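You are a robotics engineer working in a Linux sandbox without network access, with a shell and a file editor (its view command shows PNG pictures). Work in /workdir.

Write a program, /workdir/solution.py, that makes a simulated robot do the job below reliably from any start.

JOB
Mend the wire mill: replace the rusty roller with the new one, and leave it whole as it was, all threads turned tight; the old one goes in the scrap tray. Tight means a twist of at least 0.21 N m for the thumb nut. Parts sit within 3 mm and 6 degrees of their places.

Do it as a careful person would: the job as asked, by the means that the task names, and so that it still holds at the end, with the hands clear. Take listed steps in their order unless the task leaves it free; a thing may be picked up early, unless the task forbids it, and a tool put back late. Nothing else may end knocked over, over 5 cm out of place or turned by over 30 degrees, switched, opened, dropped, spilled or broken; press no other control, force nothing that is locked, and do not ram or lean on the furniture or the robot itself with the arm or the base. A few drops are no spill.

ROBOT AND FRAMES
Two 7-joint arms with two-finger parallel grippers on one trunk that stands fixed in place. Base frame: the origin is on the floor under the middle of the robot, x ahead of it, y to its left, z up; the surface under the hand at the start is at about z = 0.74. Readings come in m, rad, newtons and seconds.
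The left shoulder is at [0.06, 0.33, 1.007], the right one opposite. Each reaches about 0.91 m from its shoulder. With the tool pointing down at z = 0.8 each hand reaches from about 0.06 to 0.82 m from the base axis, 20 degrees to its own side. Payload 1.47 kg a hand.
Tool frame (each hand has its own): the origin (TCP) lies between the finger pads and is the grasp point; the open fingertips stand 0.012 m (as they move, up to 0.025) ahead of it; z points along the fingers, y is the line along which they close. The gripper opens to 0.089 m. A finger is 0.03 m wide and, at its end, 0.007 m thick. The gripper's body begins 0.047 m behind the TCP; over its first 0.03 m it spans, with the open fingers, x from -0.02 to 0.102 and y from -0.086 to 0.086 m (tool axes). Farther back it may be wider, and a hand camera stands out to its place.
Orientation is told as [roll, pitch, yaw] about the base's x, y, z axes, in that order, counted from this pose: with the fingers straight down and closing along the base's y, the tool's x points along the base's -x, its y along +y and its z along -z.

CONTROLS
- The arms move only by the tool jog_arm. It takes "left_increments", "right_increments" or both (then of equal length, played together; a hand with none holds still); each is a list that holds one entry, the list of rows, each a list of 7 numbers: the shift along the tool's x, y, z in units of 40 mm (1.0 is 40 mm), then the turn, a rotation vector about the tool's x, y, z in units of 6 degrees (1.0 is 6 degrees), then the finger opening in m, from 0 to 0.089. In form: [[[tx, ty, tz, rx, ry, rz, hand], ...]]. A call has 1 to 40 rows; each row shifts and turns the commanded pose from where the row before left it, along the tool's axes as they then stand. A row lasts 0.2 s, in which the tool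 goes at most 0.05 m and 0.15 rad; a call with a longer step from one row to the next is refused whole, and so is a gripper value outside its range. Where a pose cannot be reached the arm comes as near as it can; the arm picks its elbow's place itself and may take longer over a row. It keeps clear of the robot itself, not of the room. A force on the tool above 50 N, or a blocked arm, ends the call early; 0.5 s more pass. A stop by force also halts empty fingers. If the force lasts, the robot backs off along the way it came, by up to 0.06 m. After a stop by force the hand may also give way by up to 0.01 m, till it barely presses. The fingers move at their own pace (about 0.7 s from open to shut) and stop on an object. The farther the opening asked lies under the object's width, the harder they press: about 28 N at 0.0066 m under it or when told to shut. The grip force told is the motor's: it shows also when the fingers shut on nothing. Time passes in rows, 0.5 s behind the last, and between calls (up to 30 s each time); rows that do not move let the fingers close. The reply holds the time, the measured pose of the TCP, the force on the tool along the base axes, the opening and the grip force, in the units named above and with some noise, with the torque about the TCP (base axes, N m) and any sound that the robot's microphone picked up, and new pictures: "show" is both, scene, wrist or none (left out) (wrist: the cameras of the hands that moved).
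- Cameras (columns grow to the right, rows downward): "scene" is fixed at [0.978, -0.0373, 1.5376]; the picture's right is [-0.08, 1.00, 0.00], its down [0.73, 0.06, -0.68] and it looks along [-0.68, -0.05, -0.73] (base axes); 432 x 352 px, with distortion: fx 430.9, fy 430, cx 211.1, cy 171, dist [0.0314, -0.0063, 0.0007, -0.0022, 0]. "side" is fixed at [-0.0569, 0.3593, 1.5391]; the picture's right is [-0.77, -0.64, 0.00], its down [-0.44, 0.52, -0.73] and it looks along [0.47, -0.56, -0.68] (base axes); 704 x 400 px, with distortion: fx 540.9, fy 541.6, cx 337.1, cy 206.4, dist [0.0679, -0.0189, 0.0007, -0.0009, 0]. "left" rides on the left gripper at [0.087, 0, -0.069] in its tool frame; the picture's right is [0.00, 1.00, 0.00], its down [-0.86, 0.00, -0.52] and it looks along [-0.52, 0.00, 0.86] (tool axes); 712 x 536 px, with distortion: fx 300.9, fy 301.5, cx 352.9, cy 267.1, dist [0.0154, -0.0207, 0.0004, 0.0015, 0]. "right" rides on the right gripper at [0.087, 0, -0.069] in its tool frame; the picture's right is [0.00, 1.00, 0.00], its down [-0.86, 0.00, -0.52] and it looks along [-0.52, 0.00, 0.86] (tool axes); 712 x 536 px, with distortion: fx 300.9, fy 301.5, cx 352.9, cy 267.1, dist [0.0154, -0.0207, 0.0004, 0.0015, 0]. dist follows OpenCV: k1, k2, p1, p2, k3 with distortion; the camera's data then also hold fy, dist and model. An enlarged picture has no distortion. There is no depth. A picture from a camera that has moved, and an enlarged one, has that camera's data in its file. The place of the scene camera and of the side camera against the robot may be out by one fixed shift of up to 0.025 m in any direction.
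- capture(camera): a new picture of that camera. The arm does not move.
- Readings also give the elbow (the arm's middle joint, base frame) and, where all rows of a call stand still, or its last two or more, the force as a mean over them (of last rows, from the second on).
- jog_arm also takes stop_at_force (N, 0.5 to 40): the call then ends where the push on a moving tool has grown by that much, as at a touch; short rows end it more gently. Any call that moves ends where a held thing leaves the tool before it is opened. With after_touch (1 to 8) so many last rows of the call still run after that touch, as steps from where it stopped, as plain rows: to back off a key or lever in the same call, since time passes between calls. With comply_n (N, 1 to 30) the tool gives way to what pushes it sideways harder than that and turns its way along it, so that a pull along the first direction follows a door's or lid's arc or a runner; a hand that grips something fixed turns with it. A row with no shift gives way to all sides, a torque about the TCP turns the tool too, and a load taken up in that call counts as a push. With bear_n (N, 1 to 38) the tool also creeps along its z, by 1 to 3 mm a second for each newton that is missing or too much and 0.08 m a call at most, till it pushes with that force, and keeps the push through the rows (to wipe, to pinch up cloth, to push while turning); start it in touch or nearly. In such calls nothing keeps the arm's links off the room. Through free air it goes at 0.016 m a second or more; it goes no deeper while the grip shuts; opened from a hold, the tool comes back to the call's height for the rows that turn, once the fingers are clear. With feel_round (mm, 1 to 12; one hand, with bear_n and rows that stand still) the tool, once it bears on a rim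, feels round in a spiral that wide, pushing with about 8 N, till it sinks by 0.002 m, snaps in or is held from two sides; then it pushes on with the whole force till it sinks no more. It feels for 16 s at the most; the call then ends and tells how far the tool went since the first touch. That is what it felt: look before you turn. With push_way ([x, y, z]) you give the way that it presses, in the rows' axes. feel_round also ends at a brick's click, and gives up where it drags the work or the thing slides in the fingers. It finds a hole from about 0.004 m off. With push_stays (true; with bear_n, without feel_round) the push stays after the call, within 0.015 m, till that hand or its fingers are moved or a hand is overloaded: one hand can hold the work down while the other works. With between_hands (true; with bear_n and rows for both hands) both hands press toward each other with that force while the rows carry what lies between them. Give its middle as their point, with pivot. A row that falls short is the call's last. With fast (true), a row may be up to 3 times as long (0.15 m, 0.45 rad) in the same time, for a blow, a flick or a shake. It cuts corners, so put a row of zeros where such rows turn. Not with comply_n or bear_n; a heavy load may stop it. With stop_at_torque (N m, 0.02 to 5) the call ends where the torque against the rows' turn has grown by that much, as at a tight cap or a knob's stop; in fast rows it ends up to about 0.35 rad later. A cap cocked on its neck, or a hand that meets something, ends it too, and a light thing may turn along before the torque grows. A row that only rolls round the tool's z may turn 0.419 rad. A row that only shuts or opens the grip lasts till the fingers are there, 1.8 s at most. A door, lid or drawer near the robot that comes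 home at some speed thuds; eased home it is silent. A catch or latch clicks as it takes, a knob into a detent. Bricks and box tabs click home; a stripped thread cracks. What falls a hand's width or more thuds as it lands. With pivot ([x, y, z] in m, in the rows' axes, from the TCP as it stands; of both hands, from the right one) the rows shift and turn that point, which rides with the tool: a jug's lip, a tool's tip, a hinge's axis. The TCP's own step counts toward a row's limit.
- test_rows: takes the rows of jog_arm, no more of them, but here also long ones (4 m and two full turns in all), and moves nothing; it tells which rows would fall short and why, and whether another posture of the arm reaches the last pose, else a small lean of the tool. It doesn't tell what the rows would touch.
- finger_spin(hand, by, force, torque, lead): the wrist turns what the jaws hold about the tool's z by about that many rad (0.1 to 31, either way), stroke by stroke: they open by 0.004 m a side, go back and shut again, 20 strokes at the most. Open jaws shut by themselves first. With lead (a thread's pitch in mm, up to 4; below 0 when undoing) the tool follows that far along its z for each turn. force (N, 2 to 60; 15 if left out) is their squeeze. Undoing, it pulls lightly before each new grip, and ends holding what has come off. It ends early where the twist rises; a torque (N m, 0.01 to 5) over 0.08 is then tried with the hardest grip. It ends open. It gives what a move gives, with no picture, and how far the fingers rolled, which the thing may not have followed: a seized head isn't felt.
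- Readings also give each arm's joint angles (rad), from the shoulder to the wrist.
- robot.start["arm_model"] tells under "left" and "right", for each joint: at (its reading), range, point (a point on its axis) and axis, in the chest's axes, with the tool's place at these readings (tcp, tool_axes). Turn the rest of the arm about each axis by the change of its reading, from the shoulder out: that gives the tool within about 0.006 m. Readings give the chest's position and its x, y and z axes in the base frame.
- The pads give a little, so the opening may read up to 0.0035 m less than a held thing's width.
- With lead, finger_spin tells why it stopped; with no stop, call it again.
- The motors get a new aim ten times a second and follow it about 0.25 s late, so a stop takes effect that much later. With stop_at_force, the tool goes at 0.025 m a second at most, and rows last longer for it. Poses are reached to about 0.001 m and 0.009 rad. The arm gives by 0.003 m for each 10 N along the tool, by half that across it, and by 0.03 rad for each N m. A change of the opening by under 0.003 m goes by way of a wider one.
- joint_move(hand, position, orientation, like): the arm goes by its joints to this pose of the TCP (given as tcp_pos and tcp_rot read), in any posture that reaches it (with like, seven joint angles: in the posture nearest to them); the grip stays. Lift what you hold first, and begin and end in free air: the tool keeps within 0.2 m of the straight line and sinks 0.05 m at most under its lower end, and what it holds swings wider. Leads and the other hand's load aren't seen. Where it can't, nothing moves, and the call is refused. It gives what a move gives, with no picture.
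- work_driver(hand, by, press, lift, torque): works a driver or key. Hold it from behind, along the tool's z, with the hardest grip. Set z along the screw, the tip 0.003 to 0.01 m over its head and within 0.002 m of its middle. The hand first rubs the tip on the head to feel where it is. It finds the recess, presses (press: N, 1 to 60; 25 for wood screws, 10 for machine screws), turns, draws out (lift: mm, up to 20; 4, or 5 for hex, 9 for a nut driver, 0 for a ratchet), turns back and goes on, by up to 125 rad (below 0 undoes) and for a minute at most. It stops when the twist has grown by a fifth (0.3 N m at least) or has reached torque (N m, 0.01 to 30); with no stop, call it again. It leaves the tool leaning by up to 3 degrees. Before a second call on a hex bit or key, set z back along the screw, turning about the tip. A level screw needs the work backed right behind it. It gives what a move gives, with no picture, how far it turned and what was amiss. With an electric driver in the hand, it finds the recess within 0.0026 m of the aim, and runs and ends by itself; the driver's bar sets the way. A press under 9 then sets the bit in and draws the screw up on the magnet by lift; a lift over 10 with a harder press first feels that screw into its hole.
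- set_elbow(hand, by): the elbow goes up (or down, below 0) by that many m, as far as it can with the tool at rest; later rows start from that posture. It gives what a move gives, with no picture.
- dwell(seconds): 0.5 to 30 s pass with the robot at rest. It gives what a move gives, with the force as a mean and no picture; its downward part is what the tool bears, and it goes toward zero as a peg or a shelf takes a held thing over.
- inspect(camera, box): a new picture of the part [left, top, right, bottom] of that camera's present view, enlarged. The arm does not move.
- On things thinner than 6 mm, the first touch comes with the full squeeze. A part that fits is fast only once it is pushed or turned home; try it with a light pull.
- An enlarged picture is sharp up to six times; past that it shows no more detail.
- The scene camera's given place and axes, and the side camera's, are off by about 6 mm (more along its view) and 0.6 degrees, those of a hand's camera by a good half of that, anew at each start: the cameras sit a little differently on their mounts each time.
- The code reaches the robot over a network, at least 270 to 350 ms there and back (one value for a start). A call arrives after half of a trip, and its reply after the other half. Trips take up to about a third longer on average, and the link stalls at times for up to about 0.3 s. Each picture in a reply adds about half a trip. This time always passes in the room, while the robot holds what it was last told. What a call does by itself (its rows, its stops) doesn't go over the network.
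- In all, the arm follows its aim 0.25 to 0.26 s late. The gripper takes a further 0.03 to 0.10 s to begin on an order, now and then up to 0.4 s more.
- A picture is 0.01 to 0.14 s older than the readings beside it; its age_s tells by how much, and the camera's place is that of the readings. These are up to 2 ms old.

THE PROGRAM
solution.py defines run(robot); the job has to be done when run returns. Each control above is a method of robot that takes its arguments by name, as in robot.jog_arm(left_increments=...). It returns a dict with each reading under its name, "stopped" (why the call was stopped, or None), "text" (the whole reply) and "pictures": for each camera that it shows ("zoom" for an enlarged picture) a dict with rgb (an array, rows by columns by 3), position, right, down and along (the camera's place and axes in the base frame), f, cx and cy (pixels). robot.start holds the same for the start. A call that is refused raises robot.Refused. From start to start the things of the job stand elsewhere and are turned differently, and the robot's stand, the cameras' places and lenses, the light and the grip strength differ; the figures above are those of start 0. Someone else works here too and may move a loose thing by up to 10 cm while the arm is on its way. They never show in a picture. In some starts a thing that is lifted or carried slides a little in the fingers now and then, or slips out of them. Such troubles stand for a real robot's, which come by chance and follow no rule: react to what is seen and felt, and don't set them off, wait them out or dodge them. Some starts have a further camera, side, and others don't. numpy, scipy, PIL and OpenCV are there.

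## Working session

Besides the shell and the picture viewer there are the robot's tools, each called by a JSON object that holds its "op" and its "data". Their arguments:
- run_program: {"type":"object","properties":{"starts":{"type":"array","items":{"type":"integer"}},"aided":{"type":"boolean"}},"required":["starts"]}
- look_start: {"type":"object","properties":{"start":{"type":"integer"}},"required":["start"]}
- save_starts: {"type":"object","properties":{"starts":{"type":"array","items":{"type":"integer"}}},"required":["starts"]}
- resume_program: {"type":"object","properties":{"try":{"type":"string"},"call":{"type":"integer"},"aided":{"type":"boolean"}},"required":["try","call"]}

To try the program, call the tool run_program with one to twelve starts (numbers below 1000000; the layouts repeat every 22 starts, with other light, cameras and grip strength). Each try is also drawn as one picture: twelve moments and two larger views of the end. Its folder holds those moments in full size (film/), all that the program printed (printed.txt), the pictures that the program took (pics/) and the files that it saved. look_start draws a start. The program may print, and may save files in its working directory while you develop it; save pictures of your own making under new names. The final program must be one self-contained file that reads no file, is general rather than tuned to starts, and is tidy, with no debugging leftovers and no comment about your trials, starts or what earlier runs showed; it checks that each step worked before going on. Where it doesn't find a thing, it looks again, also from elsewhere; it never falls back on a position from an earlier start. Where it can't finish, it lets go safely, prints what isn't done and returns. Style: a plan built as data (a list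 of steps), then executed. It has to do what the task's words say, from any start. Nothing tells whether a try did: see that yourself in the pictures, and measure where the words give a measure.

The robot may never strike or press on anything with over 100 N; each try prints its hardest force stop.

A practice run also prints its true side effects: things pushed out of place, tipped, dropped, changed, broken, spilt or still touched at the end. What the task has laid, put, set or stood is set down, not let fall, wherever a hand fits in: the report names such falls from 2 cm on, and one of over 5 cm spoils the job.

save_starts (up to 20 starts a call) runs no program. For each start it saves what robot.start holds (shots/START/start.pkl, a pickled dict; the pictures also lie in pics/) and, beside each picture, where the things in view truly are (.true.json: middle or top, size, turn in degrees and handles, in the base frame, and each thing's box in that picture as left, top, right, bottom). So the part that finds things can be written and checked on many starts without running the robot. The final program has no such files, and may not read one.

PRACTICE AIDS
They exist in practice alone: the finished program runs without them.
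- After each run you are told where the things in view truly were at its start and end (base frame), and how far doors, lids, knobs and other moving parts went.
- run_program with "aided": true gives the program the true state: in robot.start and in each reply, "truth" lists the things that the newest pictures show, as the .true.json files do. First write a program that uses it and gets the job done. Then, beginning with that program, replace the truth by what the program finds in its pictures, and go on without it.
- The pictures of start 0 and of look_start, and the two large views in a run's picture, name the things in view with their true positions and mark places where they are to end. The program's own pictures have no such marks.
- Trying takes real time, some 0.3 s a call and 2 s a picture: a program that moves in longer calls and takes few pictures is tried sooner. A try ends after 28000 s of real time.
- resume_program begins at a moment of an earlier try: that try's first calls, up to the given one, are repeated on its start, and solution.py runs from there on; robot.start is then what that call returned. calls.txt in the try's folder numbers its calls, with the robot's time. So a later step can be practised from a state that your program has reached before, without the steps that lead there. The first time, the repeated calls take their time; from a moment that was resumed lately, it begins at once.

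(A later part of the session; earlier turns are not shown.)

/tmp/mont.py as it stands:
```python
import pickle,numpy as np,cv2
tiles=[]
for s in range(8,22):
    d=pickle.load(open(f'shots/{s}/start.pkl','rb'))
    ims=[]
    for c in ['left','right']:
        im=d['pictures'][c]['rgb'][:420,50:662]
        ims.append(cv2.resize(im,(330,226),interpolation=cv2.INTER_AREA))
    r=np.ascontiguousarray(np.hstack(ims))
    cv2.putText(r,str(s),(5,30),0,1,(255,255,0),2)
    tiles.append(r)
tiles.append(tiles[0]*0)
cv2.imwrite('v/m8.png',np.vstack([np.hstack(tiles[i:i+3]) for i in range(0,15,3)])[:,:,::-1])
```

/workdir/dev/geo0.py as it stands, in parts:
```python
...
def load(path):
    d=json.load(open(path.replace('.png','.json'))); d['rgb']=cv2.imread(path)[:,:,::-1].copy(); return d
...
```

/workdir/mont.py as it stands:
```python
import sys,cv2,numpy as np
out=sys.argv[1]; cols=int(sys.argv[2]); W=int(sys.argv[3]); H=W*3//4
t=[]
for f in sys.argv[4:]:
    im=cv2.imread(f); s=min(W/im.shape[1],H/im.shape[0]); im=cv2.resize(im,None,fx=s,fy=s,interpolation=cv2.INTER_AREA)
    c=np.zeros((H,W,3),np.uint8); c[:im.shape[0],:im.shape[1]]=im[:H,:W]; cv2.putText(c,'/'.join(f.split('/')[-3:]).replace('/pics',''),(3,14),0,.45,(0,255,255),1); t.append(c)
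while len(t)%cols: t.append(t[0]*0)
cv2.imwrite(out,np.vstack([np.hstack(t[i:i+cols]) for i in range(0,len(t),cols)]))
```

View /workdir/v/m.png

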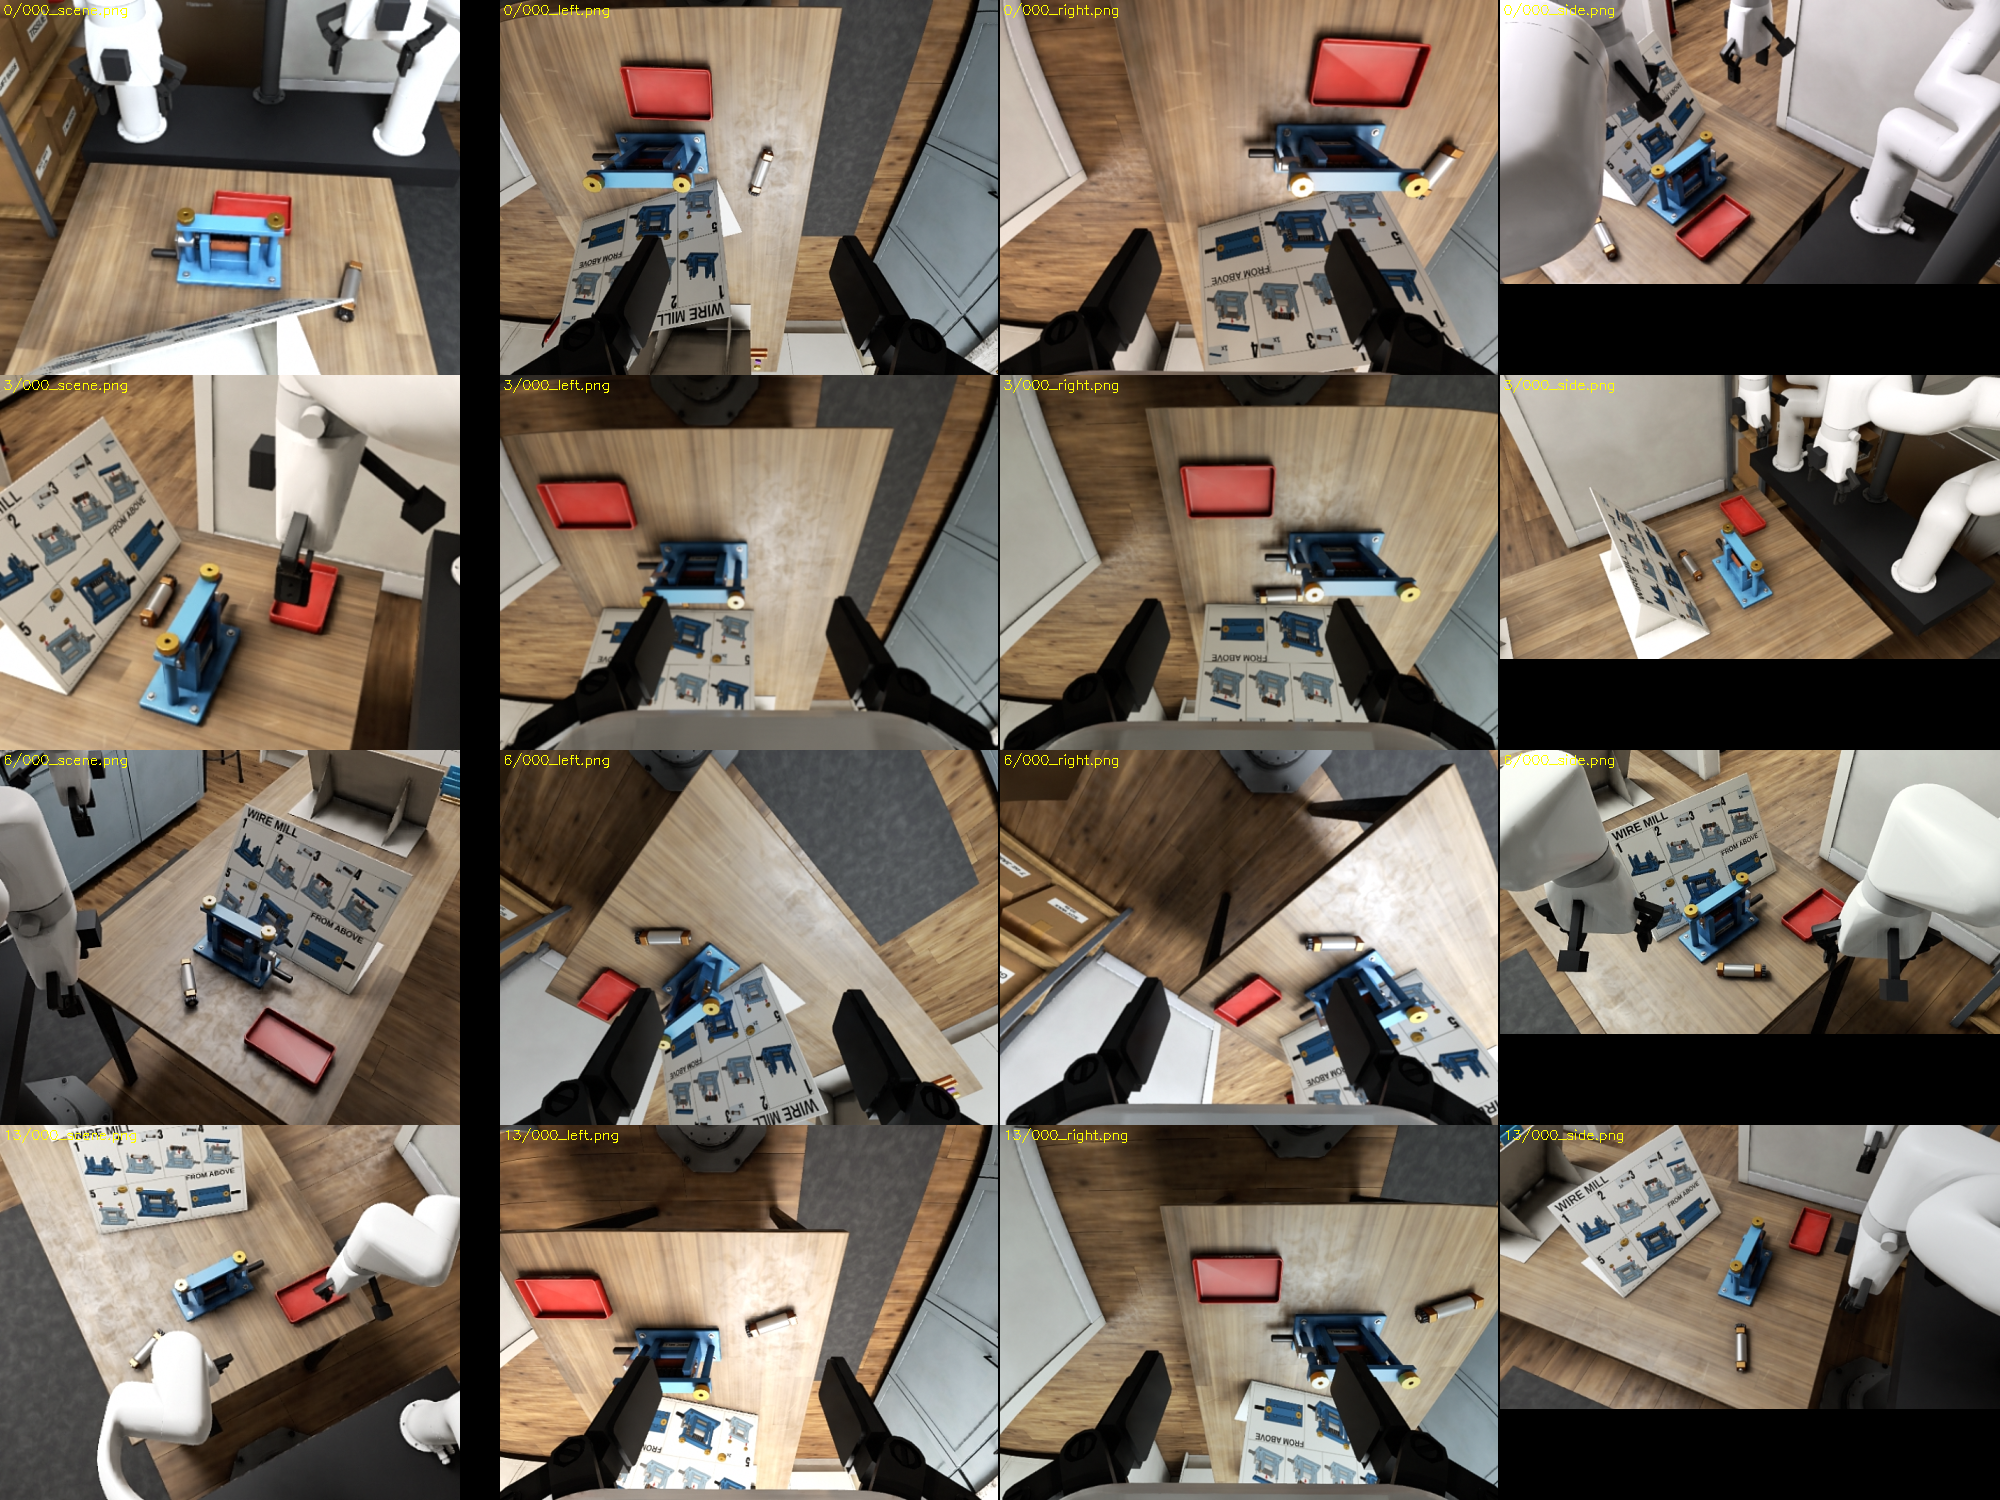

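```bash
cd /workdir; cat > dev/tr.py <<'E'
import json,glob,numpy as np,pickle
def truth(s):
    out={}
    for f in sorted(glob.glob(f'/workdir/shots/{s}/pics/*.true.json')):
        for t in json.load(open(f))['things']:
            if 'centre' in t:
                n=t['name']
                if n=='thumb nut': continue
                out[n]=t
    return out
def start(s): return pickle.load(open(f'/workdir/shots/{s}/start.pkl','rb'))
if __name__=='__main__':
  for s in range(42):
    t=truth(s); b=t['mill bridge']; a=np.radians(b['yaw']); c=np.array(b['centre'][:2]); R=np.array([[np.cos(a),np.sin(a)],[-np.sin(a),np.cos(a)]])
    f=lambda n: (str(np.round(R@(np.array(t[n]['centre'][:2])-c)*1e3).astype(int))+' %4d'%((t[n]['yaw']-b['yaw']+180)%360-180)) if n in t else '-'
    print(s,c,b['yaw'],'| roller',t['new roller']['centre'][:2],f('new roller'),'| tray',f('scrap tray'),'| leaf',f('wire mill leaflet'),[k for k in t if k not in('new roller','scrap tray','wire mill leaflet','mill bridge','grooved roller','rusty roller')])
E
python3 dev/tr.py
```

```text
0 [ 0.47 -0.07] -90.0 | roller [0.517, 0.158] [-228   47]   74 | tray [ -38 -129]   -2 | leaf [ 50 228]   19 []
1 [0.629 0.106] -45.0 | roller [0.525, 0.26] [-182   35]   40 | tray - | leaf - []
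2 [ 0.52 -0.32] -90.0 | roller [0.503, -0.147] [-173  -17]  130 | tray [ 225 -135]    0 | leaf - []
3 [0.52 0.08] -90.0 | roller [0.637, -0.032] [112 117]    3 | tray [ 225 -135]    0 | leaf - []
4 [0.52 0.08] -90.0 | roller [0.398, 0.191] [-111 -122]  -38 | tray [ 225 -135]    0 | leaf - []
5 [0.629 0.106] -45.0 | roller [0.307, 0.202] [-296 -160]  114 | tray - | leaf - []
6 [0.665 0.141] -45.0 | roller [0.54, 0.078] [ -44 -133]  -44 | tray - | leaf - []
7 [0.665 0.142] -45.0 | roller [0.453, 0.266] [-238  -62]   25 | tray [ -46 -101]  178 | leaf - []
8 [0.52 0.08] -90.0 | roller [0.632, 0.194] [-114  112]  157 | tray [ 225 -135]    0 | leaf - []
9 [0.47 0.03] -90.0 | roller [0.508, 0.198] [-168   38]  122 | tray [ 225 -135]    0 | leaf - []
10 [0.47 0.03] -90.0 | roller [0.565, 0.212] [-182   95]  -44 | tray [ 225 -135]    0 | leaf - []
11 [0.665 0.141] -45.0 | roller [0.494, 0.245] [-194  -47]  -94 | tray - | leaf - []
12 [0.47 0.03] -90.0 | roller [0.36, 0.176] [-146 -110]  144 | tray [ 225 -135]    0 | leaf [-101  264]  -17 []
13 [ 0.62 -0.02] -90.0 | roller [0.55, 0.203] [-223  -70]   22 | tray [ 225 -135]    0 | leaf - []
14 [0.665 0.141] -45.0 | roller [0.432, 0.216] [-218 -112] -135 | tray - | leaf - []
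15 [0.665 0.142] -45.0 | roller [0.576, 0.072] [ -13 -112]   22 | tray - | leaf - []
16 [ 0.62 -0.02] -90.0 | roller [0.547, 0.244] [-264  -73] -103 | tray [ 225 -135]    0 | leaf - []
17 [ 0.665 -0.071] -45.0 | roller [0.534, 0.061] [-186    1]  138 | tray - | leaf - []
18 [0.665 0.142] -45.0 | roller [0.441, 0.124] [-146 -171]   69 | tray - | leaf - []
19 [ 0.47 -0.07] -90.0 | roller [0.322, 0.163] [-233 -148]   34 | tray [  69 -112] -175 | leaf [-21 217]  -15 []
20 [ 0.52 -0.42] -90.0 | roller [0.45, -0.228] [-192  -70]  179 | tray - | leaf - []
21 [0.629 0.106] -45.0 | roller [0.411, 0.094] [-146 -163]  151 | tray - | leaf - []
22 [ 0.47 -0.07] -90.0 | roller [0.517, 0.158] [-228   47]   74 | tray [ -38 -129]   -2 | leaf [ 50 228]   19 []
23 [0.629 0.106] -45.0 | roller [0.525, 0.26] [-182   35]   40 | tray - | leaf - []
24 [ 0.52 -0.32] -90.0 | roller [0.503, -0.147] [-173  -17]  130 | tray [ 225 -135]    0 | leaf [110 189]   -6 []
25 [0.52 0.08] -90.0 | roller [0.637, -0.032] [112 117]    3 | tray [ 225 -135]    0 | leaf [ 95 255]   -1 []
26 [0.52 0.08] -90.0 | roller [0.398, 0.191] [-111 -122]  -38 | tray [ 225 -135]    0 | leaf - []
27 [0.629 0.106] -45.0 | roller [0.307, 0.202] [-296 -160]  114 | tray - | leaf - []
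28 [0.665 0.142] -45.0 | roller [0.539, 0.078] [ -44 -134]  -44 | tray - | leaf - []
29 [0.665 0.141] -45.0 | roller [0.453, 0.266] [-238  -62]   25 | tray - | leaf - []
30 [0.52 0.08] -90.0 | roller [0.632, 0.194] [-114  112]  157 | tray [ 225 -135]    0 | leaf - []
31 [0.47 0.03] -90.0 | roller [0.508, 0.198] [-168   38]  122 | tray [ 225 -135]    0 | leaf - []
32 [0.47 0.03] -90.0 | roller [0.565, 0.212] [-182   95]  -44 | tray [ 225 -135]    0 | leaf - []
33 [0.665 0.141] -45.0 | roller [0.494, 0.245] [-194  -47]  -94 | tray - | leaf - []
34 [0.47 0.03] -90.0 | roller [0.361, 0.176] [-146 -109]  144 | tray [ 225 -135]    0 | leaf - []
35 [ 0.62 -0.02] -90.0 | roller [0.55, 0.203] [-223  -70]   22 | tray [ 225 -135]    0 | leaf - []
36 [0.665 0.141] -45.0 | roller [0.432, 0.216] [-218 -112] -135 | tray - | leaf - []
37 [0.665 0.141] -45.0 | roller [0.576, 0.072] [ -14 -112]   22 | tray - | leaf - []
38 [ 0.62 -0.02] -90.0 | roller [0.547, 0.244] [-264  -73] -103 | tray [ 225 -135]    0 | leaf - []
39 [ 0.665 -0.071] -45.0 | roller [0.534, 0.061] [-186    1]  138 | tray - | leaf - []
40 [0.665 0.141] -45.0 | roller [0.441, 0.124] [-146 -170]   69 | tray - | leaf - []
41 [ 0.47 -0.07] -90.0 | roller [0.322, 0.163] [-233 -148]   34 | tray [  69 -112] -175 | leaf [-21 217]  -15 []
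```

```bash
cd /workdir; python3 mont.py v/m.png 3 660 runs/011_start9/pics/{042,090,092,100,106,114,118,120,128}_left.png
```

```text
(no output)
```

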